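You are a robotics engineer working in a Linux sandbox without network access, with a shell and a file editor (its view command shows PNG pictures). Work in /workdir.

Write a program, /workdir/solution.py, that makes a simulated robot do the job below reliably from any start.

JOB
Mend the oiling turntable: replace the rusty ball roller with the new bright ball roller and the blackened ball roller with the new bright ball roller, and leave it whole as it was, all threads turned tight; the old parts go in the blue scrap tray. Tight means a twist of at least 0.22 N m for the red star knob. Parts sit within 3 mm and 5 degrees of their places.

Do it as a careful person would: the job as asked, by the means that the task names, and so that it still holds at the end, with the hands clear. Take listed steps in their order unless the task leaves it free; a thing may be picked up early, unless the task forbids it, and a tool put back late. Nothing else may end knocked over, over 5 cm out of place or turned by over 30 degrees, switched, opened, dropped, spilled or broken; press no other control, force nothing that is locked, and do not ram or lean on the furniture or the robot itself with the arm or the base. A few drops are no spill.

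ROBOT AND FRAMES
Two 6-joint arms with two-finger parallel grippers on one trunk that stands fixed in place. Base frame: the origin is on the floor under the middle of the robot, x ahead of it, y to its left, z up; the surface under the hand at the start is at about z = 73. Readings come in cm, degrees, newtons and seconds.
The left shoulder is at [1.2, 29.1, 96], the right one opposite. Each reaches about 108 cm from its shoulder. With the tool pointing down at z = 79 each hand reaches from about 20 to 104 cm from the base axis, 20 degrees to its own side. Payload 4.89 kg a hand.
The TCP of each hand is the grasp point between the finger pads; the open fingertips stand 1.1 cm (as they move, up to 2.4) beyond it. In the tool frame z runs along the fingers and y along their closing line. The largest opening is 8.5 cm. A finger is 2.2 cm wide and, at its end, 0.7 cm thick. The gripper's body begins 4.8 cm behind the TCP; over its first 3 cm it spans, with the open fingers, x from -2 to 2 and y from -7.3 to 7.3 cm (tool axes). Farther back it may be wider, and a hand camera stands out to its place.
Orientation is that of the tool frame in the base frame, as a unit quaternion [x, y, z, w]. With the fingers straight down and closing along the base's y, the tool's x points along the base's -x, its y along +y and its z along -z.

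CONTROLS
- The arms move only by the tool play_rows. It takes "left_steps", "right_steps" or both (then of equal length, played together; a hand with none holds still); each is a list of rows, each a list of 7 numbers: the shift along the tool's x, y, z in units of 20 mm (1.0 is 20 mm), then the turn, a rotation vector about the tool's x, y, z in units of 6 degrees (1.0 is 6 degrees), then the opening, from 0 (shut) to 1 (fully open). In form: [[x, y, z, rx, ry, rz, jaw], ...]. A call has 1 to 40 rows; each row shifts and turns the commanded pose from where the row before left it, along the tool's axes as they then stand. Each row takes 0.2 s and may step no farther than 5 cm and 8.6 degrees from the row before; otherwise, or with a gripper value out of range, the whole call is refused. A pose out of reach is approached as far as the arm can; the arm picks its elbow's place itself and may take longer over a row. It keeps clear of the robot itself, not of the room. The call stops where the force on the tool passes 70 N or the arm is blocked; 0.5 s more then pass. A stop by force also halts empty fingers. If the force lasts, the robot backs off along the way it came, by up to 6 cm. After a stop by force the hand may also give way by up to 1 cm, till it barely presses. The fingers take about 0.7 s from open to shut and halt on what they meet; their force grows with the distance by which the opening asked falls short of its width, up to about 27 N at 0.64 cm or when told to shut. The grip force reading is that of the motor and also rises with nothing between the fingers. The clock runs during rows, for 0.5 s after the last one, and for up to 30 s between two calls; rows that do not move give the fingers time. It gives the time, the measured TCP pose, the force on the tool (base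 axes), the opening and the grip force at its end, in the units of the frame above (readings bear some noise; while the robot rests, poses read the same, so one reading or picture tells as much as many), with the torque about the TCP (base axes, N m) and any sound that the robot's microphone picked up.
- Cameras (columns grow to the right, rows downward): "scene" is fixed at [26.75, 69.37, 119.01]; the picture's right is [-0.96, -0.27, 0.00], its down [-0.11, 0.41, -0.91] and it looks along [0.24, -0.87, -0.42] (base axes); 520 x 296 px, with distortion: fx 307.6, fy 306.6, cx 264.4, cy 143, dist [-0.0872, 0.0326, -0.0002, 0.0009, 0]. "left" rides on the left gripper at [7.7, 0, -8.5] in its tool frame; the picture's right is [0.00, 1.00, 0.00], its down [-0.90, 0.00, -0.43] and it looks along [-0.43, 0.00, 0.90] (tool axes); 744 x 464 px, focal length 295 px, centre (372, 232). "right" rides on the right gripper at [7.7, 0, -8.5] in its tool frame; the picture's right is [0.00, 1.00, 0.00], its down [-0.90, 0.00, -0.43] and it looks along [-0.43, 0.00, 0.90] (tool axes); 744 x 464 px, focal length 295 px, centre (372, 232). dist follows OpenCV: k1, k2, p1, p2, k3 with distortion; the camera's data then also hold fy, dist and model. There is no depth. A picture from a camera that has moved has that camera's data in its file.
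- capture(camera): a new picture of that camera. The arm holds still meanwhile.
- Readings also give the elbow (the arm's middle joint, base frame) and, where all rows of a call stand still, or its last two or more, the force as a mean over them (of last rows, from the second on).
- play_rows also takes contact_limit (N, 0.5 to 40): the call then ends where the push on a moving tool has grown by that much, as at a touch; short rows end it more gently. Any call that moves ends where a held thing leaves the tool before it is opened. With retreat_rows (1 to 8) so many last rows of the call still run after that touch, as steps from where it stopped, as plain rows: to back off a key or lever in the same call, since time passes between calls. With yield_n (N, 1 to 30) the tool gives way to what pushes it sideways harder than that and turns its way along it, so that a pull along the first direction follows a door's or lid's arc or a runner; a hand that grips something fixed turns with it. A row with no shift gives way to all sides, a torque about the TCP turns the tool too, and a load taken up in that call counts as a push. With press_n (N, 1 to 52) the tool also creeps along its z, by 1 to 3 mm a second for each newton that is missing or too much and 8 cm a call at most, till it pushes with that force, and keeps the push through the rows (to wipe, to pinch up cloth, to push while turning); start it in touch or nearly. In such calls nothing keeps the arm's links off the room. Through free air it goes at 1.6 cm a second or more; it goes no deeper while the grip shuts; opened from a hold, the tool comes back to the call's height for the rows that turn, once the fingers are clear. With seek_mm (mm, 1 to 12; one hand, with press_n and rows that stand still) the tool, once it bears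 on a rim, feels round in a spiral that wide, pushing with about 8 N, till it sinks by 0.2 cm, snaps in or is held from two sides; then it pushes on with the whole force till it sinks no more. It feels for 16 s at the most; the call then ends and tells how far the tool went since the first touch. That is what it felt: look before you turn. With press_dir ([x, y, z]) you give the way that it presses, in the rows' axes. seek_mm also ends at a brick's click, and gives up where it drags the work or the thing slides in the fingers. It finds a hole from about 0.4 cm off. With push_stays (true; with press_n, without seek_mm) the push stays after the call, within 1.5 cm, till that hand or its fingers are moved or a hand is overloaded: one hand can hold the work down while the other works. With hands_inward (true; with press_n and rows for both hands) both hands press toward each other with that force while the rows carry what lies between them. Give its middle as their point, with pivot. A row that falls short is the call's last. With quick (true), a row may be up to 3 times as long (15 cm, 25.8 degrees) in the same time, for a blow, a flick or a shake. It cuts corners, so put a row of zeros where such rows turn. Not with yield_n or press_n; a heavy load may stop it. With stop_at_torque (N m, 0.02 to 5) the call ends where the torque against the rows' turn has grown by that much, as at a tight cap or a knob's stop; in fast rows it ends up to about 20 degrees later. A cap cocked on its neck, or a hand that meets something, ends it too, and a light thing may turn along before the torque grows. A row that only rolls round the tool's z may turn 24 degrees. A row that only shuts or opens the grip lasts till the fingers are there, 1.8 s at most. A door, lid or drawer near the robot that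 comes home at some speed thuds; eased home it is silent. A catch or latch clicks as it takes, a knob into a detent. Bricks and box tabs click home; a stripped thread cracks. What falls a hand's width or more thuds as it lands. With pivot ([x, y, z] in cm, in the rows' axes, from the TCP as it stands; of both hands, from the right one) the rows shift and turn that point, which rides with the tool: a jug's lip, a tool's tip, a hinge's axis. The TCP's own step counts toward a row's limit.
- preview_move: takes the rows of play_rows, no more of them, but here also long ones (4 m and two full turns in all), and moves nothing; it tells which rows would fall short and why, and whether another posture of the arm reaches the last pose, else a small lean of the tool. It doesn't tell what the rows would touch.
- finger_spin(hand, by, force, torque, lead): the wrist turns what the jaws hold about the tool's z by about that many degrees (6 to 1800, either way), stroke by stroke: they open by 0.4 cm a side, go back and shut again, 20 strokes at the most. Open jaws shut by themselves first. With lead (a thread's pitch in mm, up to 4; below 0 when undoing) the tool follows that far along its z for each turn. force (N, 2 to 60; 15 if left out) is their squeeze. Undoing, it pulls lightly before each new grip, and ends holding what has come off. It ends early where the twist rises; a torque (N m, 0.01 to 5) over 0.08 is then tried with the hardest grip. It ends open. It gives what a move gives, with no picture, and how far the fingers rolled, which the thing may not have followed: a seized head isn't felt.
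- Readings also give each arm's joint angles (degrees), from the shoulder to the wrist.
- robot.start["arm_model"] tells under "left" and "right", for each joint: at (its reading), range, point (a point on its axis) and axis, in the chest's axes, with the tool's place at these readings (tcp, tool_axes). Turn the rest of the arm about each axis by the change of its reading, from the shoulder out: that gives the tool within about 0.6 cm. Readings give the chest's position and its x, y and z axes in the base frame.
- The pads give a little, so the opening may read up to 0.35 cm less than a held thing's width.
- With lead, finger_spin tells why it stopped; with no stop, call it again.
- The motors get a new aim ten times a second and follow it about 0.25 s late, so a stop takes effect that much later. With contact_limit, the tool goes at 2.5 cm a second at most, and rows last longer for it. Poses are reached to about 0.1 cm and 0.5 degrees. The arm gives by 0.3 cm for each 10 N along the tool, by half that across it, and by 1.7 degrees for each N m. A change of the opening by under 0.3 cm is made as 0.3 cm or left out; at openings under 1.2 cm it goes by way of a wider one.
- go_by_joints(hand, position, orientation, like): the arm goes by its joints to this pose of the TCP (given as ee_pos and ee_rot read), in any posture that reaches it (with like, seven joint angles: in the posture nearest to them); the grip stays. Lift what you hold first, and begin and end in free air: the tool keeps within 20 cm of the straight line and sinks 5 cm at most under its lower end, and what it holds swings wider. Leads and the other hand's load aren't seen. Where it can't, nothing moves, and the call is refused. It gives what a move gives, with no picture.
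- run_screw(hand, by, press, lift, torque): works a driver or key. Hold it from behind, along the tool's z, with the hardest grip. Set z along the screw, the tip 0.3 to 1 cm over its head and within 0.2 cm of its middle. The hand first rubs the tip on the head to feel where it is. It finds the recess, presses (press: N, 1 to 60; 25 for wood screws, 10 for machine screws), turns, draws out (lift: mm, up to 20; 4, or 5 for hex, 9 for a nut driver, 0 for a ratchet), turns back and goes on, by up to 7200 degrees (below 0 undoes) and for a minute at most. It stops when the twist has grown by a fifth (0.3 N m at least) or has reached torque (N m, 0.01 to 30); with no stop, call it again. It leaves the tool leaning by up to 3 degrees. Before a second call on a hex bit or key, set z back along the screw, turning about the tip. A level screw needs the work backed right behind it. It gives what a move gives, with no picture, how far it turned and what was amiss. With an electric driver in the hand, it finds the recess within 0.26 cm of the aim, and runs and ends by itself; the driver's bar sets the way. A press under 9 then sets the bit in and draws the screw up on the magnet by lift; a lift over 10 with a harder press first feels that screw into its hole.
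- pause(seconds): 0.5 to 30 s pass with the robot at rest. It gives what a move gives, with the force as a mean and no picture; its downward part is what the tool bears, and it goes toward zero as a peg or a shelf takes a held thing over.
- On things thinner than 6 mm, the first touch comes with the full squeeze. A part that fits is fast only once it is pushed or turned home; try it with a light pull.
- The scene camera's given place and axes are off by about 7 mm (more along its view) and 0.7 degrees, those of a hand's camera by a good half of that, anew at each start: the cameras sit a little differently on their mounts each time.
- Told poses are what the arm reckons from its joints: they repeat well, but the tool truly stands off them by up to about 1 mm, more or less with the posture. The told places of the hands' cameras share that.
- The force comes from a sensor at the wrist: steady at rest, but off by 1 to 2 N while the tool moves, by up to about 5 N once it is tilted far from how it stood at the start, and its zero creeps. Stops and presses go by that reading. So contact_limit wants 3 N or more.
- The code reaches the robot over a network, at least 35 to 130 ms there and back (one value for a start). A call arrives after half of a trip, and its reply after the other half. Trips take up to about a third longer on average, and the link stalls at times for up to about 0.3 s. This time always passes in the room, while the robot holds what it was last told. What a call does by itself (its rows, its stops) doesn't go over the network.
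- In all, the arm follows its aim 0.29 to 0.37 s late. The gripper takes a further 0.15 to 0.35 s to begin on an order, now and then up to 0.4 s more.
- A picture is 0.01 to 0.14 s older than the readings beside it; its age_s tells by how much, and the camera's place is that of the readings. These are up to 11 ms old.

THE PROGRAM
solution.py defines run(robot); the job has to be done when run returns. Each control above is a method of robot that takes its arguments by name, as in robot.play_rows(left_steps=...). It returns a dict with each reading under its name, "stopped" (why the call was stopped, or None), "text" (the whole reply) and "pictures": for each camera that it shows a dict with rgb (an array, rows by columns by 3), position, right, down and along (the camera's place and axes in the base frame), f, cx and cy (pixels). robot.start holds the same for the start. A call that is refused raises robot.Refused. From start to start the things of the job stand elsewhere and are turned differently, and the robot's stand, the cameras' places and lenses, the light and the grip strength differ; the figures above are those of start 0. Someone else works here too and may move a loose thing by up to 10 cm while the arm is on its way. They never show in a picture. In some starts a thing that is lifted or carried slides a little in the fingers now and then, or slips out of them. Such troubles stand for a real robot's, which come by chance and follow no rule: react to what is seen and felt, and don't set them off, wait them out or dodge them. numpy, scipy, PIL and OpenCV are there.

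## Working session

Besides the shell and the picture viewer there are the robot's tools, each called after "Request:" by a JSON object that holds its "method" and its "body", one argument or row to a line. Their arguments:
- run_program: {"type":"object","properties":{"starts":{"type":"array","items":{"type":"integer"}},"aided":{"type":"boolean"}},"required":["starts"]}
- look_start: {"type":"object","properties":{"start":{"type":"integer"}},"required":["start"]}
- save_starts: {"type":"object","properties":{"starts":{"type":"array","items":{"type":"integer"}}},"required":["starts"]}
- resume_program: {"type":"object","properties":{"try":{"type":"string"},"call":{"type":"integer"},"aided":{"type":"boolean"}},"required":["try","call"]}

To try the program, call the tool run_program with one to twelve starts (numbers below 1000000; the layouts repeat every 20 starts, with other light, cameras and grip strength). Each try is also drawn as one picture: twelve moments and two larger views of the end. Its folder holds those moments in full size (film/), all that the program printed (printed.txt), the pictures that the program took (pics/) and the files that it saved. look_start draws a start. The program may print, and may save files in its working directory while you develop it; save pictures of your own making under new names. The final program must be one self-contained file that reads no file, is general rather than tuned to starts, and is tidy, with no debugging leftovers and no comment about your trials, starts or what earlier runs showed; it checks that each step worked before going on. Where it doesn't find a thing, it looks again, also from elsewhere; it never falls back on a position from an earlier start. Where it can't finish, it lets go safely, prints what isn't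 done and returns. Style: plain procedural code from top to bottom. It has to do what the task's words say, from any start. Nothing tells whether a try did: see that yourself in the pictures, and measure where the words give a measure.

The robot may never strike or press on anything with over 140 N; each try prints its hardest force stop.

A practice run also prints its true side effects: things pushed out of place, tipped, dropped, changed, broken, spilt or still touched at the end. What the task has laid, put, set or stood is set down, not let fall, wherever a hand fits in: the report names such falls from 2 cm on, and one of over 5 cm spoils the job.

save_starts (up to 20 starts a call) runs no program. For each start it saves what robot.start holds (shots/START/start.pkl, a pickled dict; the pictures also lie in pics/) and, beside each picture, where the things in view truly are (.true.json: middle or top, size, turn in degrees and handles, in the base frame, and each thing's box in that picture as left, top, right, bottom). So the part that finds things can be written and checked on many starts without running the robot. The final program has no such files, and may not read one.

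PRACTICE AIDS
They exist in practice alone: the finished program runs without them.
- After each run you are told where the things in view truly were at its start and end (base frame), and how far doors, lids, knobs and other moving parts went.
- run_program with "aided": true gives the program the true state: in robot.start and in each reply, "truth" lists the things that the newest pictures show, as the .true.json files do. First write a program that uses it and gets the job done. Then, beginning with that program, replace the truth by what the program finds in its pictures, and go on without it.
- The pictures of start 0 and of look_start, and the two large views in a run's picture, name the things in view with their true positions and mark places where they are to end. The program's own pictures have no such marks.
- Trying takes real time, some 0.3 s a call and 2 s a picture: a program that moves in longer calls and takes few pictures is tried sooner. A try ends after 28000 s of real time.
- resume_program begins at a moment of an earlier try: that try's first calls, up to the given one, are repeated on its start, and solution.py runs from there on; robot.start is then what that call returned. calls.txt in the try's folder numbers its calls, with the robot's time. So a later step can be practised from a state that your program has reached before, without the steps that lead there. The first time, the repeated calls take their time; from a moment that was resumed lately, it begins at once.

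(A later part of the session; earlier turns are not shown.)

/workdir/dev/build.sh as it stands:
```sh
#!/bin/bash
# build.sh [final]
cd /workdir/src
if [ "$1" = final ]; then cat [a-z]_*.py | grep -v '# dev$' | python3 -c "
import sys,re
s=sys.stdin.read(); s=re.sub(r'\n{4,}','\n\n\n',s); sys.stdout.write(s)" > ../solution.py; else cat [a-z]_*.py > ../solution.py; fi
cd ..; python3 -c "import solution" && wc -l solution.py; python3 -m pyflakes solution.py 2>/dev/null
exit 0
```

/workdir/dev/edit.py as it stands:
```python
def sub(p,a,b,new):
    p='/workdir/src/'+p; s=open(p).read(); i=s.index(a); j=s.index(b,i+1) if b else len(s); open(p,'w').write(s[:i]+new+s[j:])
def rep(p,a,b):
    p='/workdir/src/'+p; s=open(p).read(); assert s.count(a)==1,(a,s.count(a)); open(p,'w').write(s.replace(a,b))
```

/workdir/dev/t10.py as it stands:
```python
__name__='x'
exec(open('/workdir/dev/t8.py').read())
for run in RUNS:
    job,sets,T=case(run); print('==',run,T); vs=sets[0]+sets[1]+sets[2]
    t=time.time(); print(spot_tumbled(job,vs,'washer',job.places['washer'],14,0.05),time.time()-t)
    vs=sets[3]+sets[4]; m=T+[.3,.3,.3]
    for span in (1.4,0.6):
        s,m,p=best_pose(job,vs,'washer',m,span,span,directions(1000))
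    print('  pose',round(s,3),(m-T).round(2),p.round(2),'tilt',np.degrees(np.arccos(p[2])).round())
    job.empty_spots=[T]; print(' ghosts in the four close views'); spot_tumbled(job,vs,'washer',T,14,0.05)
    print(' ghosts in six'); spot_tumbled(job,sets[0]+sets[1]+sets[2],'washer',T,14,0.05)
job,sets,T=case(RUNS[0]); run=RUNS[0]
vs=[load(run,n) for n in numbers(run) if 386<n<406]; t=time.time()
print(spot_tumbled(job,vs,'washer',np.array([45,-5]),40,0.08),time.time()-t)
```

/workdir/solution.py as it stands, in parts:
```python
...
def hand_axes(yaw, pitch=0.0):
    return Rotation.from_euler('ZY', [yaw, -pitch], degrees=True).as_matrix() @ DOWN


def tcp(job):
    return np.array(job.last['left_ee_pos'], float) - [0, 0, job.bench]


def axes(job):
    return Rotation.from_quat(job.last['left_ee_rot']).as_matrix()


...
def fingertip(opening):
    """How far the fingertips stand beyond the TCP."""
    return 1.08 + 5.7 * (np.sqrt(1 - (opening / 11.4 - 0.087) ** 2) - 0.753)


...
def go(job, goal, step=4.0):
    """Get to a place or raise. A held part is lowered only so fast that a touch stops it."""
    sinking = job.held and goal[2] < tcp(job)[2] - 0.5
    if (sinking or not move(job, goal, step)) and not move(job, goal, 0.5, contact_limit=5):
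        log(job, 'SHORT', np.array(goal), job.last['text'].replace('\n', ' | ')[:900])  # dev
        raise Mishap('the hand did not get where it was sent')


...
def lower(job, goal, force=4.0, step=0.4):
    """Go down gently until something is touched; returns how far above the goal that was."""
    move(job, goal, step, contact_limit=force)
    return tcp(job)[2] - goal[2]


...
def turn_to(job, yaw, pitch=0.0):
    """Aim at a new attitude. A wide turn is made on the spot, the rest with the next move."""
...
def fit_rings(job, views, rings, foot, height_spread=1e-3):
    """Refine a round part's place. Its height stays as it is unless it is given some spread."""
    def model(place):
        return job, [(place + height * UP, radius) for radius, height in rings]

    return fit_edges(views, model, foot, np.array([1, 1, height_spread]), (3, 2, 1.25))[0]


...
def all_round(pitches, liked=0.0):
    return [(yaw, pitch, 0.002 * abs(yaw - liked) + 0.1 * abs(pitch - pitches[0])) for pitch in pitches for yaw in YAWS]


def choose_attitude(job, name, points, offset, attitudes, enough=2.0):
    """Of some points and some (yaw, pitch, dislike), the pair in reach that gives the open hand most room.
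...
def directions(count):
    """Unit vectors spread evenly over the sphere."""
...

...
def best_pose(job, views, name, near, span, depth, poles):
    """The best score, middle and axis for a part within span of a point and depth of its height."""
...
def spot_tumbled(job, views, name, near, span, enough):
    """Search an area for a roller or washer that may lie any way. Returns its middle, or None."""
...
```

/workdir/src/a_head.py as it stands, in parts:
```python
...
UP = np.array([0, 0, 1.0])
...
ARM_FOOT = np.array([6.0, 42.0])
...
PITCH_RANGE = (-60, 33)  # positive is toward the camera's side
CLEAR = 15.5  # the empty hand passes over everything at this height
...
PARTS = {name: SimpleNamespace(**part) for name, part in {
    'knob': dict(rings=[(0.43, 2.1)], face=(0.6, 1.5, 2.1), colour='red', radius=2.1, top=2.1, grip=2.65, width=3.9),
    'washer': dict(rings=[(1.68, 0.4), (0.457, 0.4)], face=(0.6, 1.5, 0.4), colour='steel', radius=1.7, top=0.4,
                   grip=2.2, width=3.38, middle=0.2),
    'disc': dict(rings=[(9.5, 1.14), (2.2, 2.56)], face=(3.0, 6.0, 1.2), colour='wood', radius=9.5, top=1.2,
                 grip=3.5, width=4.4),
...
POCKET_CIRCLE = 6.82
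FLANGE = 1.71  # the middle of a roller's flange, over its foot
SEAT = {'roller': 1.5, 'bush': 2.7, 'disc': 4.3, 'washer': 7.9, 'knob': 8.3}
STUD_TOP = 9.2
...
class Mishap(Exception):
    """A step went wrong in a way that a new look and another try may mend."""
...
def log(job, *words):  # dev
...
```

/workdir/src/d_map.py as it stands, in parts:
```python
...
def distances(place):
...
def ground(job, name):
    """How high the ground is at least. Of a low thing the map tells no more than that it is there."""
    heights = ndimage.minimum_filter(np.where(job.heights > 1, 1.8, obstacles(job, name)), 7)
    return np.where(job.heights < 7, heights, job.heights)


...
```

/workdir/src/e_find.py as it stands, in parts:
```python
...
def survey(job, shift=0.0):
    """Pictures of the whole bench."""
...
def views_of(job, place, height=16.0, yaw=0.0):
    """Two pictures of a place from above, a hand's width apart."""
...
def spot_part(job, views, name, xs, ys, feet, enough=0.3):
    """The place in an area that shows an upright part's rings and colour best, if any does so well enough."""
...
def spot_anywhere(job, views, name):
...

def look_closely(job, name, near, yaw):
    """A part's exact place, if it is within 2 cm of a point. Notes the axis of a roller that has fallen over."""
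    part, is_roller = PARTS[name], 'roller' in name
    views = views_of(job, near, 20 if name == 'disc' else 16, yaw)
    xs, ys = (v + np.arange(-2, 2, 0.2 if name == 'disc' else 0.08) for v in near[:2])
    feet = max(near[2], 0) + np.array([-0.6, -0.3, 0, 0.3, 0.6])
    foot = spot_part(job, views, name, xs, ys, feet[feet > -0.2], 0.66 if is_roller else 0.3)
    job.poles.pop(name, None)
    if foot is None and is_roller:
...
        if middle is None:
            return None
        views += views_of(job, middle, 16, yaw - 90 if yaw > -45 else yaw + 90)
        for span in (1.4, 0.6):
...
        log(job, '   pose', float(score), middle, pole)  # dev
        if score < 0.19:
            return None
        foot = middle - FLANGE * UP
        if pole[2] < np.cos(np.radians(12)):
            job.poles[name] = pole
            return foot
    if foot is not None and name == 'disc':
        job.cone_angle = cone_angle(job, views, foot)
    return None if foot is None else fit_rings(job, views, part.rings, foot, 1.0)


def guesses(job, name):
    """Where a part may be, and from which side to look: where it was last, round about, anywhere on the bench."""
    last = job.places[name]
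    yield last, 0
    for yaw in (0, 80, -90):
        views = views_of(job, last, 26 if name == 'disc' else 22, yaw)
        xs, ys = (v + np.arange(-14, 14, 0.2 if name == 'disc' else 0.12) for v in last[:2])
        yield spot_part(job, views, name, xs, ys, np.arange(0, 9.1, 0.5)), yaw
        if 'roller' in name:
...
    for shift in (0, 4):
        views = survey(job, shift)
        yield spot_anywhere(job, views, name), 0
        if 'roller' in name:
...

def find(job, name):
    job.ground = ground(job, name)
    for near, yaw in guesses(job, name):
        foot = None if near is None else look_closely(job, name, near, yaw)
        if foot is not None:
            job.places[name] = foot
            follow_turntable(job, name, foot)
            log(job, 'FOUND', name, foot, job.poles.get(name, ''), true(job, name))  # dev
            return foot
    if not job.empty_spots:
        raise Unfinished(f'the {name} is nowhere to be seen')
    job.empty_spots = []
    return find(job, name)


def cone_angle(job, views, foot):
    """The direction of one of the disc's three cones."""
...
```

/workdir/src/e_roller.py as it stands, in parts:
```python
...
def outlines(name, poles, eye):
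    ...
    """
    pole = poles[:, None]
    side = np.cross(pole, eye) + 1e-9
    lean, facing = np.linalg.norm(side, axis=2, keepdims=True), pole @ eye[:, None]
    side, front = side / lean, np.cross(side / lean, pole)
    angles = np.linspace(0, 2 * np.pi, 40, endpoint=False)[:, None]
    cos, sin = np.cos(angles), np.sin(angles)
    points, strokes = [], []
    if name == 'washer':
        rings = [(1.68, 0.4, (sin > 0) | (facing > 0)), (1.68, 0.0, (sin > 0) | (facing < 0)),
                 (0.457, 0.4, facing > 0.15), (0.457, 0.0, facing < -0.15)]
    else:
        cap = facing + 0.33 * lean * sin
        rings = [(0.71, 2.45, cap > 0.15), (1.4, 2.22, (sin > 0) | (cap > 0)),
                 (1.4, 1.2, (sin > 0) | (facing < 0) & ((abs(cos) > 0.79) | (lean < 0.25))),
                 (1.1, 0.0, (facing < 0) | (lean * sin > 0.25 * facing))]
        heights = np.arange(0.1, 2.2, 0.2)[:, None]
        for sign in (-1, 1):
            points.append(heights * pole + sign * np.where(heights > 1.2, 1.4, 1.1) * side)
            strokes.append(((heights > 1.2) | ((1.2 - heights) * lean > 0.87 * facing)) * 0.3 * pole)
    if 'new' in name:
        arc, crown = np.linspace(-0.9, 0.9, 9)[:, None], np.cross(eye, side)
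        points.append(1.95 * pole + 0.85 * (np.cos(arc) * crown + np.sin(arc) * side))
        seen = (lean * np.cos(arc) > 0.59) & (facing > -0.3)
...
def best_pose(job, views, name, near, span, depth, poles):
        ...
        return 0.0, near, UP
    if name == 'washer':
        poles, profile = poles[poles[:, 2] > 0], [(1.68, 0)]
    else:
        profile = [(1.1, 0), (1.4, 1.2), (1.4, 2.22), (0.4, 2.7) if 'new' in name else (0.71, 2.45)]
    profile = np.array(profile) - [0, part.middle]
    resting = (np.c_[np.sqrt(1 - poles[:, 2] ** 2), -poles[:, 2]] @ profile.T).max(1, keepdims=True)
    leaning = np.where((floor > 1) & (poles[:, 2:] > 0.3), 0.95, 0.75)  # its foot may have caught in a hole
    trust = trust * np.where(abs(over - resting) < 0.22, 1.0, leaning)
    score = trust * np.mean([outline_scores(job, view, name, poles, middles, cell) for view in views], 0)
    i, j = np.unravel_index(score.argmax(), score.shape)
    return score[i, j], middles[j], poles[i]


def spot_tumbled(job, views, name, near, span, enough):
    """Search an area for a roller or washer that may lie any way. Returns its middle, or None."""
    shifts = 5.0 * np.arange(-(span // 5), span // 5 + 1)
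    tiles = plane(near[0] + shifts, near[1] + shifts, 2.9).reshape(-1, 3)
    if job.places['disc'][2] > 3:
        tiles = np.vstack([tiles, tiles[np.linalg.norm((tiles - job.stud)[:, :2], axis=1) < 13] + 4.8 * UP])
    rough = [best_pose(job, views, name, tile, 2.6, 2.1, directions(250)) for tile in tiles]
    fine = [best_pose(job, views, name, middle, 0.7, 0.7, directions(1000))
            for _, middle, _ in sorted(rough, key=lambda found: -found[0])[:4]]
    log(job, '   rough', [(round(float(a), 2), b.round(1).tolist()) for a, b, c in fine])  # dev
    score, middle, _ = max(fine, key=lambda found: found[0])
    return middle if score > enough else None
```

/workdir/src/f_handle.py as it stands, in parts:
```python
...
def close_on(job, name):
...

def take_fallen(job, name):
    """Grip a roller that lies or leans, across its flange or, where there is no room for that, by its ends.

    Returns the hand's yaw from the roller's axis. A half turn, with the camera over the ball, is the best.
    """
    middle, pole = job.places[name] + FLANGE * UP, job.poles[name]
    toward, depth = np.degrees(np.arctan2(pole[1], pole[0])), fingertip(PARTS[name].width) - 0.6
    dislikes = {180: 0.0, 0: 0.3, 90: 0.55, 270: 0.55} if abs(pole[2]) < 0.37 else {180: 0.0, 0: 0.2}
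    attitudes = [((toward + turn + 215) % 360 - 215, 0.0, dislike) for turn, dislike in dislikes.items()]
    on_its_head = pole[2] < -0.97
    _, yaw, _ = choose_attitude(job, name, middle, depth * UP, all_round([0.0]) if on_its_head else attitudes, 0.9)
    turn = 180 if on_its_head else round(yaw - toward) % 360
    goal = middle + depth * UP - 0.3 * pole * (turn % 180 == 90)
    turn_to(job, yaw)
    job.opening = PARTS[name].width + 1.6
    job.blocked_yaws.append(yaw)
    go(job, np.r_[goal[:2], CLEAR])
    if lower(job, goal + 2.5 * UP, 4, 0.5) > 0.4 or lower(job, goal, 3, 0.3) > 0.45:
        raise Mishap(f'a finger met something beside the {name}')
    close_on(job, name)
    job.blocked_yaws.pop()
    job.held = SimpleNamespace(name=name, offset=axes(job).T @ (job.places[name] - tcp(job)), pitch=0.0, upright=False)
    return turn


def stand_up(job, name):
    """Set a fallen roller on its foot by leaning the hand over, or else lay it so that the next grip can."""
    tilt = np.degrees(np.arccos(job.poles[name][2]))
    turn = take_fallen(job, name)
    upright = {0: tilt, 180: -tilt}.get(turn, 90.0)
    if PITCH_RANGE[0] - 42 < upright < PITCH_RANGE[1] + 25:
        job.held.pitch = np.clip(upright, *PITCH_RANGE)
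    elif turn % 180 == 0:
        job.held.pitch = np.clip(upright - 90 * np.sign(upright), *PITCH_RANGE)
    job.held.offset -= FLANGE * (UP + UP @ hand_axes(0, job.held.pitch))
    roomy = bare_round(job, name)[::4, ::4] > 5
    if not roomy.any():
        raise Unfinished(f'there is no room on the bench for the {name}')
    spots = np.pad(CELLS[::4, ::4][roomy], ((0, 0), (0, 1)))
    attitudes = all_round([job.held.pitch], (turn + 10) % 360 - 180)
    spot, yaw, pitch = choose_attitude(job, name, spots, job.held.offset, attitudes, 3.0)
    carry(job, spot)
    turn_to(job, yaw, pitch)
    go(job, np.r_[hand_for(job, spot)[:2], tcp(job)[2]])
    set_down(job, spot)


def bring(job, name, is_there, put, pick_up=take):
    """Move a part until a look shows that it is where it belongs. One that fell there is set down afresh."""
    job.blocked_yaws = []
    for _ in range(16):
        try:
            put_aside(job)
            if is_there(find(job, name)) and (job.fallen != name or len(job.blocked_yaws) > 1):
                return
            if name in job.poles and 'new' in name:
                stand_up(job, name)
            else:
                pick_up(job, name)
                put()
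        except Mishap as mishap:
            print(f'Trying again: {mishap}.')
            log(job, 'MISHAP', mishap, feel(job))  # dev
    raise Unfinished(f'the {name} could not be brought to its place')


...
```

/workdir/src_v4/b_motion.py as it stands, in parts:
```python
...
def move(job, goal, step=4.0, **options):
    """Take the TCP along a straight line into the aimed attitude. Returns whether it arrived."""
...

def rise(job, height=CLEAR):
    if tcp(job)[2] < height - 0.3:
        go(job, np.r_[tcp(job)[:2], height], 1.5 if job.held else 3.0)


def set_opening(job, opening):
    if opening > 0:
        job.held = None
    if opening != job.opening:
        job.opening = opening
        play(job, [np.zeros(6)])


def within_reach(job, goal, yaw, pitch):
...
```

```bash
cd /workdir && python3 - <<'EOF'
exec(open('/workdir/dev/edit.py').read())
rep('d_map.py', """    return np.where(job.heights < 7, heights, job.heights)
""", """    if job.places['disc'][2] > 3:
        heights[distances(job.stud) < PARTS['disc'].radius] = SEAT['disc'] + PARTS['disc'].top
    return np.where(job.heights < 7, heights, job.heights)
""")
sub('e_roller.py', "    if name == 'washer':\n        poles, profile", "    trust = trust * np.where", """    if name == 'washer':
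        poles, profile, leaning = poles[poles[:, 2] > 0], [(1.68, 0)], 0.65
    else:
        profile = [(1.1, 0), (1.4, 1.2), (1.4, 2.22), (0.4, 2.7) if 'new' in name else (0.71, 2.45)]
        leaning = np.where((floor > 1) & (poles[:, 2:] > 0.3), 0.95, 0.75)  # its foot may have caught in a hole
    profile = np.array(profile) - [0, part.middle]
    resting = (np.c_[np.sqrt(1 - poles[:, 2] ** 2), -poles[:, 2]] @ profile.T).max(1, keepdims=True)
""")
EOF
python3 dev/t10.py
```

```text
== 035_start231 [45.3 -9.5  7.1]
   rough [(0.14, [45.2, -9.6, 7.1]), (0.09, [44.1, -5.5, 4.0]), (0.05, [45.0, -8.8, 8.4]), (0.07, [51.2, -16.6, 7.4])]
[45.23 -9.57  7.1 ] 12.6450355052948
  pose 0.173 [-0.06 -0.04  0.02] [ 0.21 -0.94  0.27] tilt 74.0
 ghosts in the four close views
   rough [(0.1, [44.1, -5.8, 4.4]), (0.09, [36.6, -2.0, 1.5]), (0.1, [50.1, -16.4, 4.2]), (0.13, [51.1, -16.6, 7.0])]
 ghosts in six
   rough [(0.09, [44.1, -5.5, 4.0]), (0.0, [47.9, -0.3, 7.1]), (0.05, [44.4, -4.6, 4.9]), (0.07, [50.7, -16.4, 7.4])]
== 039_start231 [52.7  3.5  1.5]
   rough [(0.17, [52.7, 3.4, 1.6]), (0.17, [52.7, 3.5, 1.5]), (0.09, [54.4, 3.0, 1.5]), (0.07, [53.4, 2.0, 7.1])]
[52.68375859  3.45916397  1.45      ] 11.151732206344604
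  pose 0.233 [ 0.01 -0.04  0.03] [-0.12  0.87  0.48] tilt 61.0
 ghosts in the four close views
   rough [(0.08, [45.0, 10.2, 4.1]), (0.1, [41.9, -3.0, 6.6]), (0.09, [41.6, -2.2, 1.6]), (0.09, [45.2, -2.6, 6.7])]
 ghosts in six
   rough [(0.08, [54.7, 2.9, 1.7]), (0.06, [42.8, 12.6, 5.5]), (0.06, [50.9, 1.6, 7.1]), (0.03, [42.2, -4.7, 8.5])]
== 041_start231 [53.9 -3.9  6.5]
   rough [(0.33, [53.9, -3.8, 6.3]), (0.35, [53.9, -3.9, 6.6]), (0.34, [53.9, -3.9, 6.5]), (0.35, [53.9, -3.9, 6.4])]
[53.85416905 -3.88360138  6.45      ] 13.334369897842407
  pose 0.413 [-0.06  0.01  0.02] [-0.04  0.55  0.84] tilt 33.0
 ghosts in the four close views
   rough [(0.06, [46.2, -2.0, 7.1]), (0.11, [55.5, 2.4, 1.8]), (0.07, [52.7, 2.1, 7.1]), (0.06, [46.1, -15.9, 9.9])]
 ghosts in six
   rough [(0.07, [43.6, 6.9, 5.0]), (0.05, [55.1, -5.5, 7.1]), (0.08, [45.4, -3.5, 7.1]), (0.04, [41.4, -7.4, 1.7])]
== 042_start236 [ 53.5 -22.1   7. ]
   rough [(0.24, [53.5, -22.2, 7.1]), (0.23, [53.5, -22.1, 7.1]), (0.07, [65.7, -33.4, 1.0]), (0.08, [64.9, -18.5, 5.0])]
[ 53.5362975  -22.18192959   7.1       ] 10.816359281539917
  pose 0.309 [ 0.06 -0.06  0.07] [-0.15  0.79  0.59] tilt 54.0
 ghosts in the four close views
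   rough [(0.09, [64.7, -10.7, 1.4]), (0.06, [60.4, -10.9, 7.8]), (0.08, [40.8, -21.2, 8.6]), (0.09, [54.1, -24.0, 6.7])]
 ghosts in six
   rough [(0.08, [56.5, -24.2, 7.4]), (0.07, [65.6, -33.4, 1.0]), (0.08, [57.0, -24.0, 4.6]), (0.07, [64.9, -18.5, 5.0])]
   rough [(0.15, [45.3, -9.7, 7.3]), (0.11, [18.5, -30.2, 1.8]), (0.04, [25.4, 17.0, 2.4]), (0.12, [16.8, -14.8, 2.0])]
[45.28  -9.67   7.275] 54.29088759422302
```

```bash
cd /workdir && python3 - <<'EOF'
exec(open('/workdir/dev/edit.py').read())
rep('a_head.py', "FLANGE = 1.71  # the middle of a roller's flange, over its foot\n", "HANG = 1.71  # how far a roller or a tilted washer reaches below its middle\n")
sub('e_find.py', 'def look_closely(', 'def find(job', '''def look_closely(job, name, near, yaw):
    """A part's exact place, if it is within 2 cm of a point. Notes the axis of a roller or washer that is tilted."""
    part, is_roller = PARTS[name], 'roller' in name
    views = views_of(job, near, 20 if name == 'disc' else 16, yaw)
    xs, ys = (v + np.arange(-2, 2, 0.2 if name == 'disc' else 0.08) for v in near[:2])
    feet = max(near[2], 0) + np.array([-0.6, -0.3, 0, 0.3, 0.6])
    foot = spot_part(job, views, name, xs, ys, feet[feet > -0.2], 0.66 if is_roller else 0.3)
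    job.poles.pop(name, None)
    if foot is None and (is_roller or name == 'washer'):
        middle = spot_tumbled(job, views, name, near, 0, 0.1) if is_roller else np.r_[near[:2], max(near[2], 1.0)]
        if middle is None:
            return None
        views += views_of(job, middle, 16, yaw - 90 if yaw > -45 else yaw + 90)
        for span in (1.4, 0.6):
            score, middle, pole = best_pose(job, views, name, middle, span, span, directions(1000))
        log(job, '   pose', float(score), middle, pole)  # dev
        if score < (0.19 if is_roller else 0.14):
            return None
        foot = middle - part.middle * UP
        if pole[2] < np.cos(np.radians(12)):
            job.poles[name] = pole
            return foot
    if foot is not None and name == 'disc':
        job.cone_angle = cone_angle(job, views, foot)
    return None if foot is None else fit_rings(job, views, part.rings, foot, 1.0)


def guesses(job, name):
    """Where a part may be, and from which side to look: where it was last, round about, anywhere on the bench."""
    last, nearby = job.places[name], []
    yield last, 0
    for yaw in (0, 80, -90):
        views = views_of(job, last, 26 if name == 'disc' else 22, yaw)
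        xs, ys = (v + np.arange(-14, 14, 0.2 if name == 'disc' else 0.12) for v in last[:2])
        yield spot_part(job, views, name, xs, ys, np.arange(0, 9.1, 0.5)), yaw
        if 'roller' in name:
            yield spot_tumbled(job, views, name, last, 14, 0.13), yaw
        nearby += views
    for shift, yaw in ((0, 0), (4, 80)):
        views = survey(job, shift)
        yield spot_anywhere(job, views, name), 0
        if name == 'washer':
            yield spot_tumbled(job, nearby, name, last, 14, 0.08), yaw
        if 'roller' in name or name == 'washer':
            yield spot_tumbled(job, views, name, np.array([45, -5]), 40, 0.08), 0


def follow_turntable(job, name, foot):
    """A part that is found as high as its seat, but elsewhere, shows that the whole turntable has been moved."""
    shift = (foot - job.stud) * [1, 1, 0]
    if name in SEAT and name != job.fallen and abs(foot[2] - SEAT[name]) < 0.3 and np.linalg.norm(shift) > 0.6:
        job.places.update({other: place + shift for other, place in job.places.items()
                           if other in SEAT and other != name and place[2] > SEAT['bush']})
        job.stud = job.stud + shift


''')
sub('f_handle.py', 'def take_fallen(', "    roomy = bare_round", '''def take_fallen(job, name):
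    """Grip a part that lies or leans across its rim or, where there is no room for that, a roller by its ends.

    Returns the hand's yaw from the part's axis. A half turn, with the camera over its top, is the best.
    """
    part, pole = PARTS[name], job.poles[name]
    middle = job.places[name] + part.middle * UP
    toward, depth = np.degrees(np.arctan2(pole[1], pole[0])), fingertip(part.width) - 0.6
    lying_roller = 'roller' in name and abs(pole[2]) < 0.37
    dislikes = {180: 0.0, 0: 0.3, 90: 0.55, 270: 0.55} if lying_roller else {180: 0.0, 0: 0.2}
    attitudes = [((toward + turn + 215) % 360 - 215, 0.0, dislike) for turn, dislike in dislikes.items()]
    on_its_head = pole[2] < -0.97
    _, yaw, _ = choose_attitude(job, name, middle, depth * UP, all_round([0.0]) if on_its_head else attitudes, 0.9)
    turn = 180 if on_its_head else round(yaw - toward) % 360
    goal = middle + depth * UP - 0.3 * pole * (turn % 180 == 90)
    if name == 'washer':
        goal[:2] += 0.6 * pole[:2]  # clear of what it leans on
    turn_to(job, yaw)
    job.opening = part.width + 1.6
    job.blocked_yaws.append(yaw)
    go(job, np.r_[goal[:2], CLEAR])
    if lower(job, goal + 2.5 * UP, 4, 0.5) > 0.4 or lower(job, goal, 3, 0.3) > 0.45:
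        raise Mishap(f'a finger met something beside the {name}')
    close_on(job, name)
    job.blocked_yaws.pop()
    job.held = SimpleNamespace(name=name, offset=axes(job).T @ (middle - HANG * UP - tcp(job)), pitch=0.0, upright=False)
    return turn


def stand_up(job, name):
    """Set a fallen part right by leaning the hand over, or else lay it so that the next grip can.

    The washer needs little leaning: on open ground it settles flat by itself.
    """
    tilt = np.degrees(np.arccos(job.poles[name][2]))
    turn = take_fallen(job, name)
    upright = {0: tilt, 180: -tilt}.get(turn, 90.0)
    if name == 'washer':
        job.held.pitch = np.clip(upright, -20, 20)
    elif PITCH_RANGE[0] - 42 < upright < PITCH_RANGE[1] + 25:
        job.held.pitch = np.clip(upright, *PITCH_RANGE)
    elif turn % 180 == 0:
        job.held.pitch = np.clip(upright - 90 * np.sign(upright), *PITCH_RANGE)
    job.held.offset -= HANG * (UP + UP @ hand_axes(0, job.held.pitch))
''')
rep('f_handle.py', "if name in job.poles and 'new' in name:", "if name in job.poles and ('new' in name or name == 'washer'):")
EOF
grep -n FLANGE src/*.py; bash dev/build.sh final; python3 dev/lint.py; awk 'length>120 {print FNR": "length}' solution.py; bash dev/scene.sh 036_start231 base 95 60 washer
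```

```text
1487 solution.py
unused top: []
attrs stored not loaded set()
1124: 121
ok
```

Request:
{"method": "resume_program", "body": {
  "try": "036_start231",
  "call": 349,
  "aided": true
}}

```text
start 231: the program ran to its end; ended at 663 s after 123 calls; force stops 0; side effects: none; picture: runs/044_start231/film.png
truly, at the start (base frame, cm): turntable base middle [53.7, -7.4, 77.6], turned -86.0 degrees; bright ball roller middle [43.7, -25.9, 75.0], turned -92.0 degrees; bright ball roller middle [36.7, -31.5, 74.4], turned -116.0 degrees; turntable disc middle [53.7, -7.4, 80.8], turned -86.0 degrees; brass bush middle [53.7, -7.4, 78.3], turned -86.0 degrees; wide washer middle [53.7, -7.4, 81.1], turned -86.0 degrees; red star knob middle [53.7, -7.4, 82.4], turned -86.0 degrees; turn scrap top [40.9, 16.6, 73.4], turned -92.0 degrees; wax brush middle [43.5, -39.5, 78.3], turned -90.0 degrees; yellow duster middle [62.0, -46.3, 75.8], its own corners [[59.4, -43.5, 73.9], [62.6, -54.3, 73.7], [61.2, -43.4, 78.1], [63.3, -37.4, 76.5]], 18% lying open; spare roller holder middle [43.5, -28.7, 73.9], turned -92.0 degrees; red stain bottle middle [43.5, -46.7, 77.0], turned -90.0 degrees; blue scrap tray middle [40.9, 16.6, 74.5], turned -92.0 degrees; black stain bottle middle [36.0, -43.1, 77.0], turned -90.0 degrees; cork block middle [43.5, -53.9, 76.5], turned -90.0 degrees; pale drawer middle [38.5, -5.0, 77.4], turned -83.0 degrees
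truly, at the end (base frame, cm): turntable base middle [53.7, -7.4, 77.6], turned -86.0 degrees; turntable disc middle [53.6, -7.4, 80.8], turned -85.0 degrees; wide washer middle [53.6, -7.5, 81.1], turned 99.0 degrees; red star knob middle [56.0, -24.8, 74.0], turned -71.0 degrees; rusty ball roller middle [40.9, 18.8, 74.8], turned -6.0 degrees; blackened ball roller middle [40.9, 14.3, 74.8], turned -176.0 degrees; turn scrap top [41.0, 16.6, 73.4], turned -92.0 degrees; pale drawer middle [38.5, -5.0, 77.4], turned -83.0 degrees; blue scrap tray middle [41.0, 16.6, 74.5], turned -92.0 degrees; turntable leaflet middle [85.2, -9.5, 86.3], turned -97.0 degrees; spare roller holder middle [43.5, -28.7, 73.9], turned -92.0 degrees; wax brush middle [43.5, -39.5, 78.3], turned -90.0 degrees
The turntable is mended; the knob took a twist of at least 0.00 N m.
```

```bash
cd /workdir && sed -n '/LEAN/,$p' runs/044_*/log.txt | cut -c1-190; bash dev/scene.sh 036_start236 conein 100 60 washer
```

```text
 517.7 #370 LEAN base [52.72  3.34  1.55] 0.07 p [52.57  5.41  2.65] F [-0.3, 2.4, 0.7] Tz 0.07 gap 3.35 gf 40.7 J7 105.8 stopped in row 9 (left hand): the force on the tool changed by as mu
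 524.6 #374 ===== put back the washer real 65
 529.0 #379    spot washer [53.96  3.18  0.  ] score 0.0
 533.2 #384    pose 0.05 [54.4   2.54  0.1 ] [0.96 0.12 0.26]
 538.3 #389    spot washer [ 69.44 -10.62   8.  ] score 0.2
 544.6 #394    spot washer [47.24  4.14  0.  ] score 0.22
 551.7 #399    spot washer [47.36  4.26  0.  ] score 0.21
 576.2 #420    spot washer [ 19.45 -15.55   0.  ] score 0.19
 576.2 #420    rough [(0.17, [52.6, 3.5, 1.5]), (0.17, [52.6, 3.5, 1.5]), (0.1, [54.2, 2.8, 1.5]), (0.06, [50.8, 1.6, 7.1])]
 595.1 #425    spot washer [52.31  4.11  2.12] score 0.01
 600.0 #430    pose 0.26 [52.58  3.47  1.55] [-0.12  0.87  0.48]
 600.0 #430 FOUND washer [52.58  3.47  1.35] [-0.12  0.87  0.48] T [52.6, 3.5, 74.5] y8.0 t58
 600.0 #431 attitude washer [52.58  3.47  1.55] -81.9 0.0 room 0.03
 610.6 #435 closed washer p [52.42  4.01  3.3 ] F [-0.5, 0.9, 0.0] Tz -0.01 gap 3.4 gf 40.4 J7 -55.4 
 610.6 #436 attitude washer [52.  11.6  0. ] 10.0 -20.0 room 3.0
 614.5 #438 carried washer p [52.04 11.59 10.77] F [-0.6, 0.3, -0.6] Tz -0.01 gap 3.4 gf 41.0 J7 -62.7 
 622.9 #442 set down washer [0. 0. 0.] -0.57 p [52.13 11.53  2.98] F [-0.6, 0.7, 0.4] Tz 0.04 gap 3.4 gf 40.4 J7 24.3 stopped in row 10 (left hand): the force on the tool changed by as muc
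 624.2 #443 let go washer [52.04 11.62 -0.57] p [52.13 11.53  2.99] F [-0.6, 0.6, 0.6] Tz 0.03 gap 4.76 gf 0.0 J7 24.3 
 629.1 #448    spot washer [52.12 11.54  0.  ] score 0.86
 629.1 #448 FOUND washer [52.21 11.49 -0.18]  T [52.2, 11.5, 73.2] y99.0 t0
 629.1 #449 attitude washer [52.21 11.49  2.02] 0.0 0.0 room 2.0
 635.4 #452    measure (1.68, 0.4) [52.26 11.54 -0.18] moved [0.05 0.04 0.  ] score 0.93
 639.7 #454 touched -0.03 p [52.24 11.5   2.09] F [-0.4, 1.2, 0.4] Tz 0.0 gap 5.04 gf 0.1 J7 19.4 stopped in row 13 (left hand): the force on the tool changed by as muc
 640.6 #455 ready p [52.29 11.58  2.4 ] F [-0.1, 0.8, -0.9] Tz -0.01 gap 5.04 gf 0.1 J7 19.3 
 641.9 #456 closed washer p [52.28 11.56  2.42] F [-0.6, 0.6, -0.2] Tz -0.01 gap 3.35 gf 40.8 J7 19.2 
 641.9 #457 HOLD washer fixed [0.07 0.01 0.  ] offset [ 0.08 -0.01  2.45] T [0.07 0.02 2.38] t0 
 647.6 #459 carried washer p [53.63 -7.36 14.76] F [-0.4, 1.1, -0.9] Tz 0.0 gap 3.35 gf 41.3 J7 34.7 
 647.6 #460 attitude washer [53.66 -7.41  7.9 ] 0.0 0.0 room 1.98
 649.7 #463 HOLD washer fixed [-0.01  0.01 -0.  ] offset [0.07 0.   2.45] T [ 0.09 -0.02  2.36] t0 
 649.7 #463    measure (1.3, 5.2) [53.61 -7.36  2.7 ] moved [-0.05  0.05 -0.  ] score 0.67
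 655.8 #465 fit washer nudge [0. 0. 0.] high 0.01 p [53.73 -7.43 10.36] F [-0.7, 0.9, 0.0] Tz 0.0 gap 3.35 gf 40.6 J7 34.7 stopped in row 13 (left hand): the force on the tool changed by as 
 657.3 #466 let go washer [53.66 -7.44  7.91] p [53.72 -7.43 10.36] F [-0.8, 0.9, -0.3] Tz 0.0 gap 4.84 gf 0.1 J7 34.7 
 661.3 #471    spot washer [53.58 -7.44  7.91] score 0.65
 661.3 #471 FOUND washer [53.66 -7.45  7.84]  T [53.6, -7.5, 81.1] y99.0 t0
 662.9 #472 END real 350
ok
```

Request:
{"method": "resume_program", "body": {
  "try": "036_start236",
  "call": 340,
  "aided": true
}}

```text
start 236: the program ran to its end; ended at 1107 s after 457 calls; force stops 0; side effects: none; picture: runs/045_start236/film.png
truly, at the start (base frame, cm): turntable base middle [50.1, -17.2, 77.6], turned -91.0 degrees; bright ball roller middle [27.2, -20.1, 74.4], turned 32.0 degrees; bright ball roller middle [47.9, -23.6, 75.9], turned -91.0 degrees; bright ball roller middle [26.6, -28.2, 74.4], turned 116.0 degrees; turntable disc middle [50.1, -17.2, 80.8], turned -91.0 degrees; brass bush middle [50.1, -17.2, 78.3], turned -91.0 degrees; wide washer middle [50.1, -17.2, 81.1], turned -91.0 degrees; red star knob middle [50.1, -17.2, 82.4], turned -91.0 degrees; turn scrap top [39.7, 7.4, 73.4], turned 1.0 degrees; wax brush middle [33.5, -39.5, 78.3], turned -90.0 degrees; yellow duster middle [52.0, -46.4, 75.8], its own corners [[49.4, -43.5, 73.9], [52.6, -54.3, 73.7], [51.2, -43.4, 78.1], [53.3, -37.4, 76.5]], 18% lying open; red stain bottle middle [33.5, -46.7, 77.0], turned -90.0 degrees; cork block middle [33.5, -53.9, 76.5], turned -90.0 degrees; black stain bottle middle [26.0, -43.1, 77.0], turned -90.0 degrees; spare roller holder middle [34.1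, -28.9, 73.9], turned -95.0 degrees; finishing box middle [51.0, -55.5, 75.0], turned -90.0 degrees
truly, at the end (base frame, cm): turntable base middle [50.1, -17.2, 77.6], turned -91.0 degrees; bright ball roller middle [47.9, -23.6, 75.9], turned -91.0 degrees; turntable disc middle [50.1, -17.2, 80.8], turned -92.0 degrees; brass bush middle [50.1, -17.1, 78.3], turned -92.0 degrees; wide washer middle [53.5, -22.1, 80.0], turned 46.0 degrees; red star knob middle [55.3, 0.7, 74.0], turned -65.0 degrees; rusty ball roller middle [41.9, 7.5, 74.8], turned -91.0 degrees; blackened ball roller middle [37.5, 7.5, 74.8], turned -101.0 degrees; turn scrap top [39.7, 7.4, 73.4], turned 1.0 degrees; turntable leaflet middle [75.7, -4.5, 86.3], turned -94.0 degrees; yellow duster middle [52.0, -46.4, 75.8], its own corners [[49.4, -43.5, 73.9], [52.6, -54.3, 73.7], [51.2, -43.4, 78.1], [53.3, -37.4, 76.5]], 18% lying open; finishing box leaflet middle [74.4, -54.5, 86.3], turned -90.0 degrees; spare roller holder middle [34.1, -28.9, 73.9], turned -95.0 degrees; wax brush middle [33.5, -39.5, 78.3], turned -90.0 degrees; red stain bottle middle [33.5, -46.7, 77.0], turned -90.0 degrees; finishing box middle [51.0, -55.5, 75.0], turned -90.0 degrees
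Trying again: the hand did not get where it was sent.
Trying again: the hand did not get where it was sent.
Trying again: the hand did not get where it was sent.
Trying again: the hand did not get where it was sent.
Trying again: the hand did not get where it was sent.
Trying again: the hand did not get where it was sent.
Trying again: the hand did not get where it was sent.
Trying again: the hand did not get where it was sent.
Trying again: the hand did not get where it was sent.
Trying again: the hand did not get where it was sent.
Trying again: the hand did not get where it was sent.
Trying again: the hand did not get where it was sent.
Trying again: the hand did not get where it was sent.
Trying again: the hand did not get where it was sent.
Trying again: the hand did not get where it was sent.
Trying again: the hand did not get where it was sent.
Stopped because the washer could not be brought to its place. Not done: put back the washer.
```

```bash
cd /workdir && sed -n '/LEAN/,$p' runs/045_*/log.txt | cut -c1-190
```

```text
 543.3 #360 LEAN conein [ 53.46 -22.26   7.05] 0.97 p [ 53.15 -20.2    9.04] F [1.4, -1.6, 2.4] Tz -0.15 gap 3.25 gf 42.6 J7 150.1 stopped in row 29 (left hand): the force on the tool change
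 550.3 #364 ===== put back the washer real 108
 556.0 #369    spot washer [ 56.86 -26.1    0.  ] score 0.05
 560.9 #374    pose 0.04 [ 55.09 -25.63   0.62] [ 0.56 -0.82  0.11]
 566.4 #379    spot washer [ 60.1 -37.9   3.5] score 0.23
 573.0 #384    spot washer [ 65.74 -33.82   1.5 ] score 0.22
 580.6 #389    spot washer [ 60.1  -38.26   3.  ] score 0.25
 585.3 #391 SHORT [ 62.54 -26.76  26.  ] clock: 585.3 | left_ee_pos: [62.31, -26.49, 97.71] | left_ee_rot: [0.706, 0.708, 0.0, 0.004] | left_force: [1.1, 0.9, -0.8] | left_torque: [-0.09, 0.
 585.3 #391 MISHAP the hand did not get where it was sent p [ 62.31 -26.49  24.7 ] F [1.1, 0.9, -0.8] Tz 0.01 gap 8.53 gf 0.0 J7 -47.9 
 590.3 #396    spot washer [ 57.66 -25.7    0.  ] score 0.04
 595.5 #401    pose 0.04 [ 57.43 -23.84   1.83] [-0.66  0.75  0.  ]
 601.1 #406    spot washer [ 60.22 -38.26   3.  ] score 0.21
 607.8 #411    spot washer [ 66.1  -34.06   0.  ] score 0.24
 615.4 #416    spot washer [ 60.1  -38.26   3.  ] score 0.25
 620.0 #418 SHORT [ 62.45 -26.79  26.  ] clock: 620.0 | left_ee_pos: [62.26, -26.58, 97.7] | left_ee_rot: [0.707, 0.707, 0.001, 0.004] | left_force: [-0.2, -0.1, -1.5] | left_torque: [0.04, 
 620.0 #418 MISHAP the hand did not get where it was sent p [ 62.26 -26.58  24.69] F [-0.2, -0.1, -1.5] Tz 0.02 gap 8.53 gf 0.1 J7 -48.0 
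 625.0 #423    spot washer [ 56.86 -26.02   0.3 ] score 0.06
 630.1 #428    pose 0.05 [ 55.19 -25.53   0.75] [ 0.63 -0.78  0.04]
 635.7 #433    spot washer [ 60.1 -37.9   3.5] score 0.22
 642.7 #438    spot washer [ 65.98 -34.9    3.  ] score 0.21
 650.5 #443    spot washer [ 60.1  -38.26   3.  ] score 0.26
 654.9 #445 SHORT [ 62.51 -26.7   26.  ] clock: 654.9 | left_ee_pos: [62.39, -26.57, 97.59] | left_ee_rot: [0.707, 0.708, -0.001, 0.004] | left_force: [-0.1, -0.3, -1.2] | left_torque: [0.07
 654.9 #445 MISHAP the hand did not get where it was sent p [ 62.39 -26.57  24.58] F [-0.1, -0.3, -1.2] Tz 0.01 gap 8.53 gf 0.1 J7 -48.0 
 659.8 #450    spot washer [ 57.66 -25.46   0.  ] score 0.05
 665.2 #455    pose 0.04 [ 57.39 -23.88   1.83] [-0.66  0.75  0.  ]
 670.8 #460    spot washer [ 60.22 -38.26   3.  ] score 0.23
 677.5 #465    spot washer [ 66.1  -34.06   0.  ] score 0.23
 685.3 #470    spot washer [ 60.1  -38.26   3.  ] score 0.26
 689.8 #472 SHORT [ 62.45 -26.75  26.  ] clock: 689.8 | left_ee_pos: [62.25, -26.55, 97.74] | left_ee_rot: [0.707, 0.707, -0.004, 0.004] | left_force: [0.1, 0.2, -1.6] | left_torque: [0.0, 0
 689.8 #472 MISHAP the hand did not get where it was sent p [ 62.25 -26.55  24.73] F [0.1, 0.2, -1.6] Tz 0.0 gap 8.53 gf 0.1 J7 -48.2 
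 694.9 #477    spot washer [ 56.94 -26.1    0.  ] score 0.06
 700.0 #482    pose 0.04 [ 57.46 -23.74   1.83] [ 0.63 -0.78  0.04]
 705.6 #487    spot washer [ 60.22 -38.26   3.  ] score 0.24
 712.3 #492    spot washer [ 66.1  -34.06   0.  ] score 0.24
 720.1 #497    spot washer [ 60.1  -38.02   3.5 ] score 0.25
 724.7 #499 SHORT [ 62.46 -26.8   26.  ] clock: 724.7 | left_ee_pos: [62.31, -26.51, 97.96] | left_ee_rot: [0.706, 0.708, -0.002, 0.006] | left_force: [0.7, 0.1, -1.3] | left_torque: [0.01, 
 724.7 #499 MISHAP the hand did not get where it was sent p [ 62.31 -26.51  24.95] F [0.7, 0.1, -1.3] Tz 0.03 gap 8.53 gf 0.0 J7 -48.1 
 729.7 #504    spot washer [ 56.86 -25.94   0.  ] score 0.04
 734.9 #509    pose 0.04 [ 55.19 -25.6    0.58] [-0.66  0.75  0.  ]
 740.4 #514    spot washer [ 60.22 -38.26   3.  ] score 0.22
 747.2 #519    spot washer [ 66.1  -34.06   0.  ] score 0.22
 754.9 #524    spot washer [ 59.98 -38.02   3.5 ] score 0.24
 759.4 #526 SHORT [ 62.41 -26.69  26.  ] clock: 759.4 | left_ee_pos: [62.31, -26.59, 97.55] | left_ee_rot: [0.707, 0.707, -0.001, 0.004] | left_force: [0.4, 0.1, -1.2] | left_torque: [0.01, 
 759.4 #526 MISHAP the hand did not get where it was sent p [ 62.31 -26.59  24.54] F [0.4, 0.1, -1.2] Tz 0.0 gap 8.53 gf 0.1 J7 -48.1 
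 764.4 #531    spot washer [ 57.66 -25.54   0.  ] score 0.05
 769.6 #536    pose 0.04 [ 57.25 -24.02   1.83] [ 0.63 -0.78  0.04]
 775.1 #541    spot washer [ 60.1 -37.9   3.5] score 0.23
 781.8 #546    spot washer [ 65.62 -33.94   1.5 ] score 0.22
 789.5 #551    spot washer [ 59.98 -38.02   3.5 ] score 0.25
 794.0 #553 SHORT [ 62.49 -26.8   26.  ] clock: 794.0 | left_ee_pos: [62.27, -26.59, 97.77] | left_ee_rot: [0.709, 0.705, 0.001, 0.005] | left_force: [-0.2, 0.3, -1.3] | left_torque: [-0.04,
 794.0 #553 MISHAP the hand did not get where it was sent p [ 62.27 -26.59  24.76] F [-0.2, 0.3, -1.3] Tz 0.03 gap 8.53 gf 0.0 J7 -48.4 
 799.1 #558    spot washer [ 56.86 -26.1    0.  ] score 0.05
 804.3 #563    pose 0.05 [ 55.52 -25.2    1.58] [ 0.63 -0.78  0.04]
 809.8 #568    spot washer [ 60.22 -38.26   3.  ] score 0.22
 816.5 #573    spot washer [ 65.62 -33.82   1.5 ] score 0.22
 823.9 #578    spot washer [ 60.1  -38.26   3.  ] score 0.25
 828.5 #580 SHORT [ 62.5 -26.8  26. ] clock: 828.5 | left_ee_pos: [62.33, -26.55, 97.72] | left_ee_rot: [0.706, 0.708, 0.001, 0.004] | left_force: [0.2, 0.2, -1.6] | left_torque: [0.0, 0.06,
 828.5 #580 MISHAP the hand did not get where it was sent p [ 62.33 -26.55  24.71] F [0.2, 0.2, -1.6] Tz 0.0 gap 8.53 gf 0.0 J7 -48.0 
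 833.4 #585    spot washer [ 56.78 -26.18   0.3 ] score 0.05
 838.8 #590    pose 0.04 [ 57.51 -23.76   1.65] [-0.66  0.75  0.  ]
 844.4 #595    spot washer [ 60.22 -38.26   3.  ] score 0.22
 850.9 #600    spot washer [ 66.1  -34.06   0.  ] score 0.22
 858.7 #605    spot washer [ 59.98 -38.02   3.5 ] score 0.25
 863.2 #607 SHORT [ 62.44 -26.82  26.  ] clock: 863.2 | left_ee_pos: [62.32, -26.54, 97.73] | left_ee_rot: [0.708, 0.706, -0.002, 0.004] | left_force: [0.2, 0.8, -1.1] | left_torque: [-0.08,
 863.2 #607 MISHAP the hand did not get where it was sent p [ 62.32 -26.54  24.72] F [0.2, 0.8, -1.1] Tz 0.0 gap 8.53 gf 0.1 J7 -48.4 
 868.2 #612    spot washer [ 57.02 -26.02   0.  ] score 0.04
 873.7 #617    pose 0.04 [ 57.25 -24.02   1.83] [ 0.63 -0.78  0.04]
 879.3 #622    spot washer [ 60.1 -37.9   3.5] score 0.22
 886.0 #627    spot washer [ 65.98 -34.9    3.  ] score 0.22
 893.9 #632    spot washer [ 60.1  -38.02   3.5 ] score 0.27
 898.4 #634 SHORT [ 62.47 -26.74  26.  ] clock: 898.4 | left_ee_pos: [62.3, -26.51, 97.71] | left_ee_rot: [0.708, 0.707, -0.001, 0.003] | left_force: [1.0, 0.3, -1.2] | left_torque: [-0.01, 
 898.4 #634 MISHAP the hand did not get where it was sent p [ 62.3  -26.51  24.7 ] F [1.0, 0.3, -1.2] Tz 0.0 gap 8.53 gf 0.0 J7 -48.3 
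 903.4 #639    spot washer [ 57.66 -25.7    0.  ] score 0.04
 908.6 #644    pose 0.05 [ 55.33 -25.46   0.93] [-0.66  0.75  0.  ]
 914.1 #649    spot washer [ 60.22 -38.26   3.  ] score 0.24
 920.9 #654    spot washer [ 66.1  -34.06   0.  ] score 0.22
 928.5 #659    spot washer [ 59.98 -38.02   3.5 ] score 0.26
 933.0 #661 SHORT [ 62.45 -26.86  26.  ] clock: 933.0 | left_ee_pos: [62.33, -26.63, 97.51] | left_ee_rot: [0.708, 0.706, -0.002, 0.004] | left_force: [1.1, 0.4, -1.4] | left_torque: [-0.02,
 933.0 #661 MISHAP the hand did not get where it was sent p [ 62.33 -26.63  24.5 ] F [1.1, 0.4, -1.4] Tz 0.0 gap 8.53 gf 0.1 J7 -48.3 
 937.9 #666    spot washer [ 57.66 -25.46   0.  ] score 0.04
 943.2 #671    pose 0.04 [ 57.6  -23.67   1.83] [-0.66  0.75  0.  ]
 948.9 #676    spot washer [ 60.34 -38.26   3.  ] score 0.2
 955.6 #681    spot washer [ 66.1  -34.06   0.  ] score 0.22
 963.1 #686    spot washer [ 59.98 -38.02   3.5 ] score 0.24
 967.5 #688 SHORT [ 62.5  -26.76  26.  ] clock: 967.5 | left_ee_pos: [62.32, -26.6, 97.66] | left_ee_rot: [0.707, 0.707, 0.001, 0.004] | left_force: [0.0, 0.4, -1.5] | left_torque: [-0.03, 0
 967.5 #688 MISHAP the hand did not get where it was sent p [ 62.32 -26.6   24.65] F [0.0, 0.4, -1.5] Tz 0.01 gap 8.53 gf 0.0 J7 -48.1 
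 972.4 #693    spot washer [ 57.58 -25.46   0.  ] score 0.06
 977.6 #698    pose 0.04 [ 57.25 -23.95   1.83] [ 0.63 -0.78  0.04]
 983.4 #703    spot washer [ 60.1 -37.9   3.5] score 0.23
 990.0 #708    spot washer [ 66.1  -34.06   0.  ] score 0.22
 997.6 #713    spot washer [ 59.98 -38.26   3.  ] score 0.24
1002.1 #715 SHORT [ 62.51 -26.75  26.  ] clock: 1002.1 | left_ee_pos: [62.27, -26.59, 97.77] | left_ee_rot: [0.709, 0.705, -0.001, 0.004] | left_force: [0.4, 0.4, -1.7] | left_torque: [-0.03
1002.1 #715 MISHAP the hand did not get where it was sent p [ 62.27 -26.59  24.76] F [0.4, 0.4, -1.7] Tz 0.01 gap 8.53 gf 0.1 J7 -48.4 
1007.1 #720    spot washer [ 57.58 -25.46   0.3 ] score 0.05
1012.2 #725    pose 0.04 [ 57.51 -23.69   1.65] [ 0.63 -0.78  0.04]
1018.0 #730    spot washer [ 60.22 -38.26   3.  ] score 0.24
1024.7 #735    spot washer [ 65.86 -33.94   1.  ] score 0.24
1032.3 #740    spot washer [ 59.98 -38.02   3.5 ] score 0.27
1036.7 #742 SHORT [ 62.47 -26.74  26.  ] clock: 1036.7 | left_ee_pos: [62.29, -26.6, 97.48] | left_ee_rot: [0.708, 0.706, -0.003, 0.004] | left_force: [1.3, 0.5, -2.2] | left_torque: [-0.03,
1036.7 #742 MISHAP the hand did not get where it was sent p [ 62.29 -26.6   24.47] F [1.3, 0.5, -2.2] Tz 0.0 gap 8.53 gf 0.1 J7 -48.4 
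1041.7 #747    spot washer [ 57.66 -25.62   0.  ] score 0.05
1046.9 #752    pose 0.04 [ 57.53 -23.74   1.83] [-0.66  0.75  0.  ]
1052.4 #757    spot washer [ 60.22 -38.26   3.  ] score 0.21
1059.1 #762    spot washer [ 66.1  -34.06   0.  ] score 0.23
1066.7 #767    spot washer [ 60.1  -38.02   3.5 ] score 0.25
1071.2 #769 SHORT [ 62.48 -26.77  26.  ] clock: 1071.2 | left_ee_pos: [62.26, -26.57, 97.74] | left_ee_rot: [0.708, 0.706, 0.001, 0.004] | left_force: [0.5, 0.3, -2.0] | left_torque: [0.0, 0
1071.2 #769 MISHAP the hand did not get where it was sent p [ 62.26 -26.57  24.73] F [0.5, 0.3, -2.0] Tz -0.01 gap 8.53 gf 0.1 J7 -48.2 
1076.5 #774    spot washer [ 57.66 -25.62   0.  ] score 0.04
1081.6 #779    pose 0.04 [ 57.04 -24.16   1.83] [-0.59  0.8   0.07]
1087.2 #784    spot washer [ 60.22 -38.26   3.  ] score 0.22
1094.0 #789    spot washer [ 66.1  -34.06   0.  ] score 0.22
1101.5 #794    spot washer [ 59.98 -38.02   3.5 ] score 0.26
1106.2 #796 SHORT [ 62.5  -26.85  26.  ] clock: 1106.2 | left_ee_pos: [62.31, -26.56, 97.71] | left_ee_rot: [0.708, 0.706, -0.002, 0.004] | left_force: [1.0, -0.4, -2.3] | left_torque: [0.09
1106.2 #796 MISHAP the hand did not get where it was sent p [ 62.31 -26.56  24.7 ] F [1.0, -0.4, -2.3] Tz 0.01 gap 8.53 gf 0.0 J7 -48.4 
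1106.2 #796 GAVE UP the washer could not be brought to its place
1107.2 #797 END real 1009
```

```bash
cd /workdir && python3 - <<'EOF'
exec(open('/workdir/dev/edit.py').read())
sub('b_motion.py', 'def rise(', 'def set_opening', '''def rise(job, height=CLEAR):
    """Go straight up. An empty hand that falls short at the end of the arm's reach is drawn in as well."""
    goal = np.r_[tcp(job)[:2], height]
    if tcp(job)[2] >= height - 0.3:
        return
    if job.held:
        go(job, goal, 1.5)
    elif not move(job, goal, 3.0):
        inward = 0.06 if tcp(job)[2] > 12 else 0.0
        go(job, goal + inward * np.r_[ARM_FOOT - goal[:2], 0], 3.0)


''')
rep('f_handle.py', "    job.held = SimpleNamespace(name=name, offset=axes(job).T @ (middle - HANG * UP - tcp(job)), pitch=0.0, upright=False)\n",
"""    offset = axes(job).T @ (middle - HANG * UP - tcp(job))
    job.held = SimpleNamespace(name=name, offset=offset, pitch=0.0, upright=False)
""")
EOF
bash dev/scene.sh 036_start236 conein 100 60 washer
```

```text
ok
```

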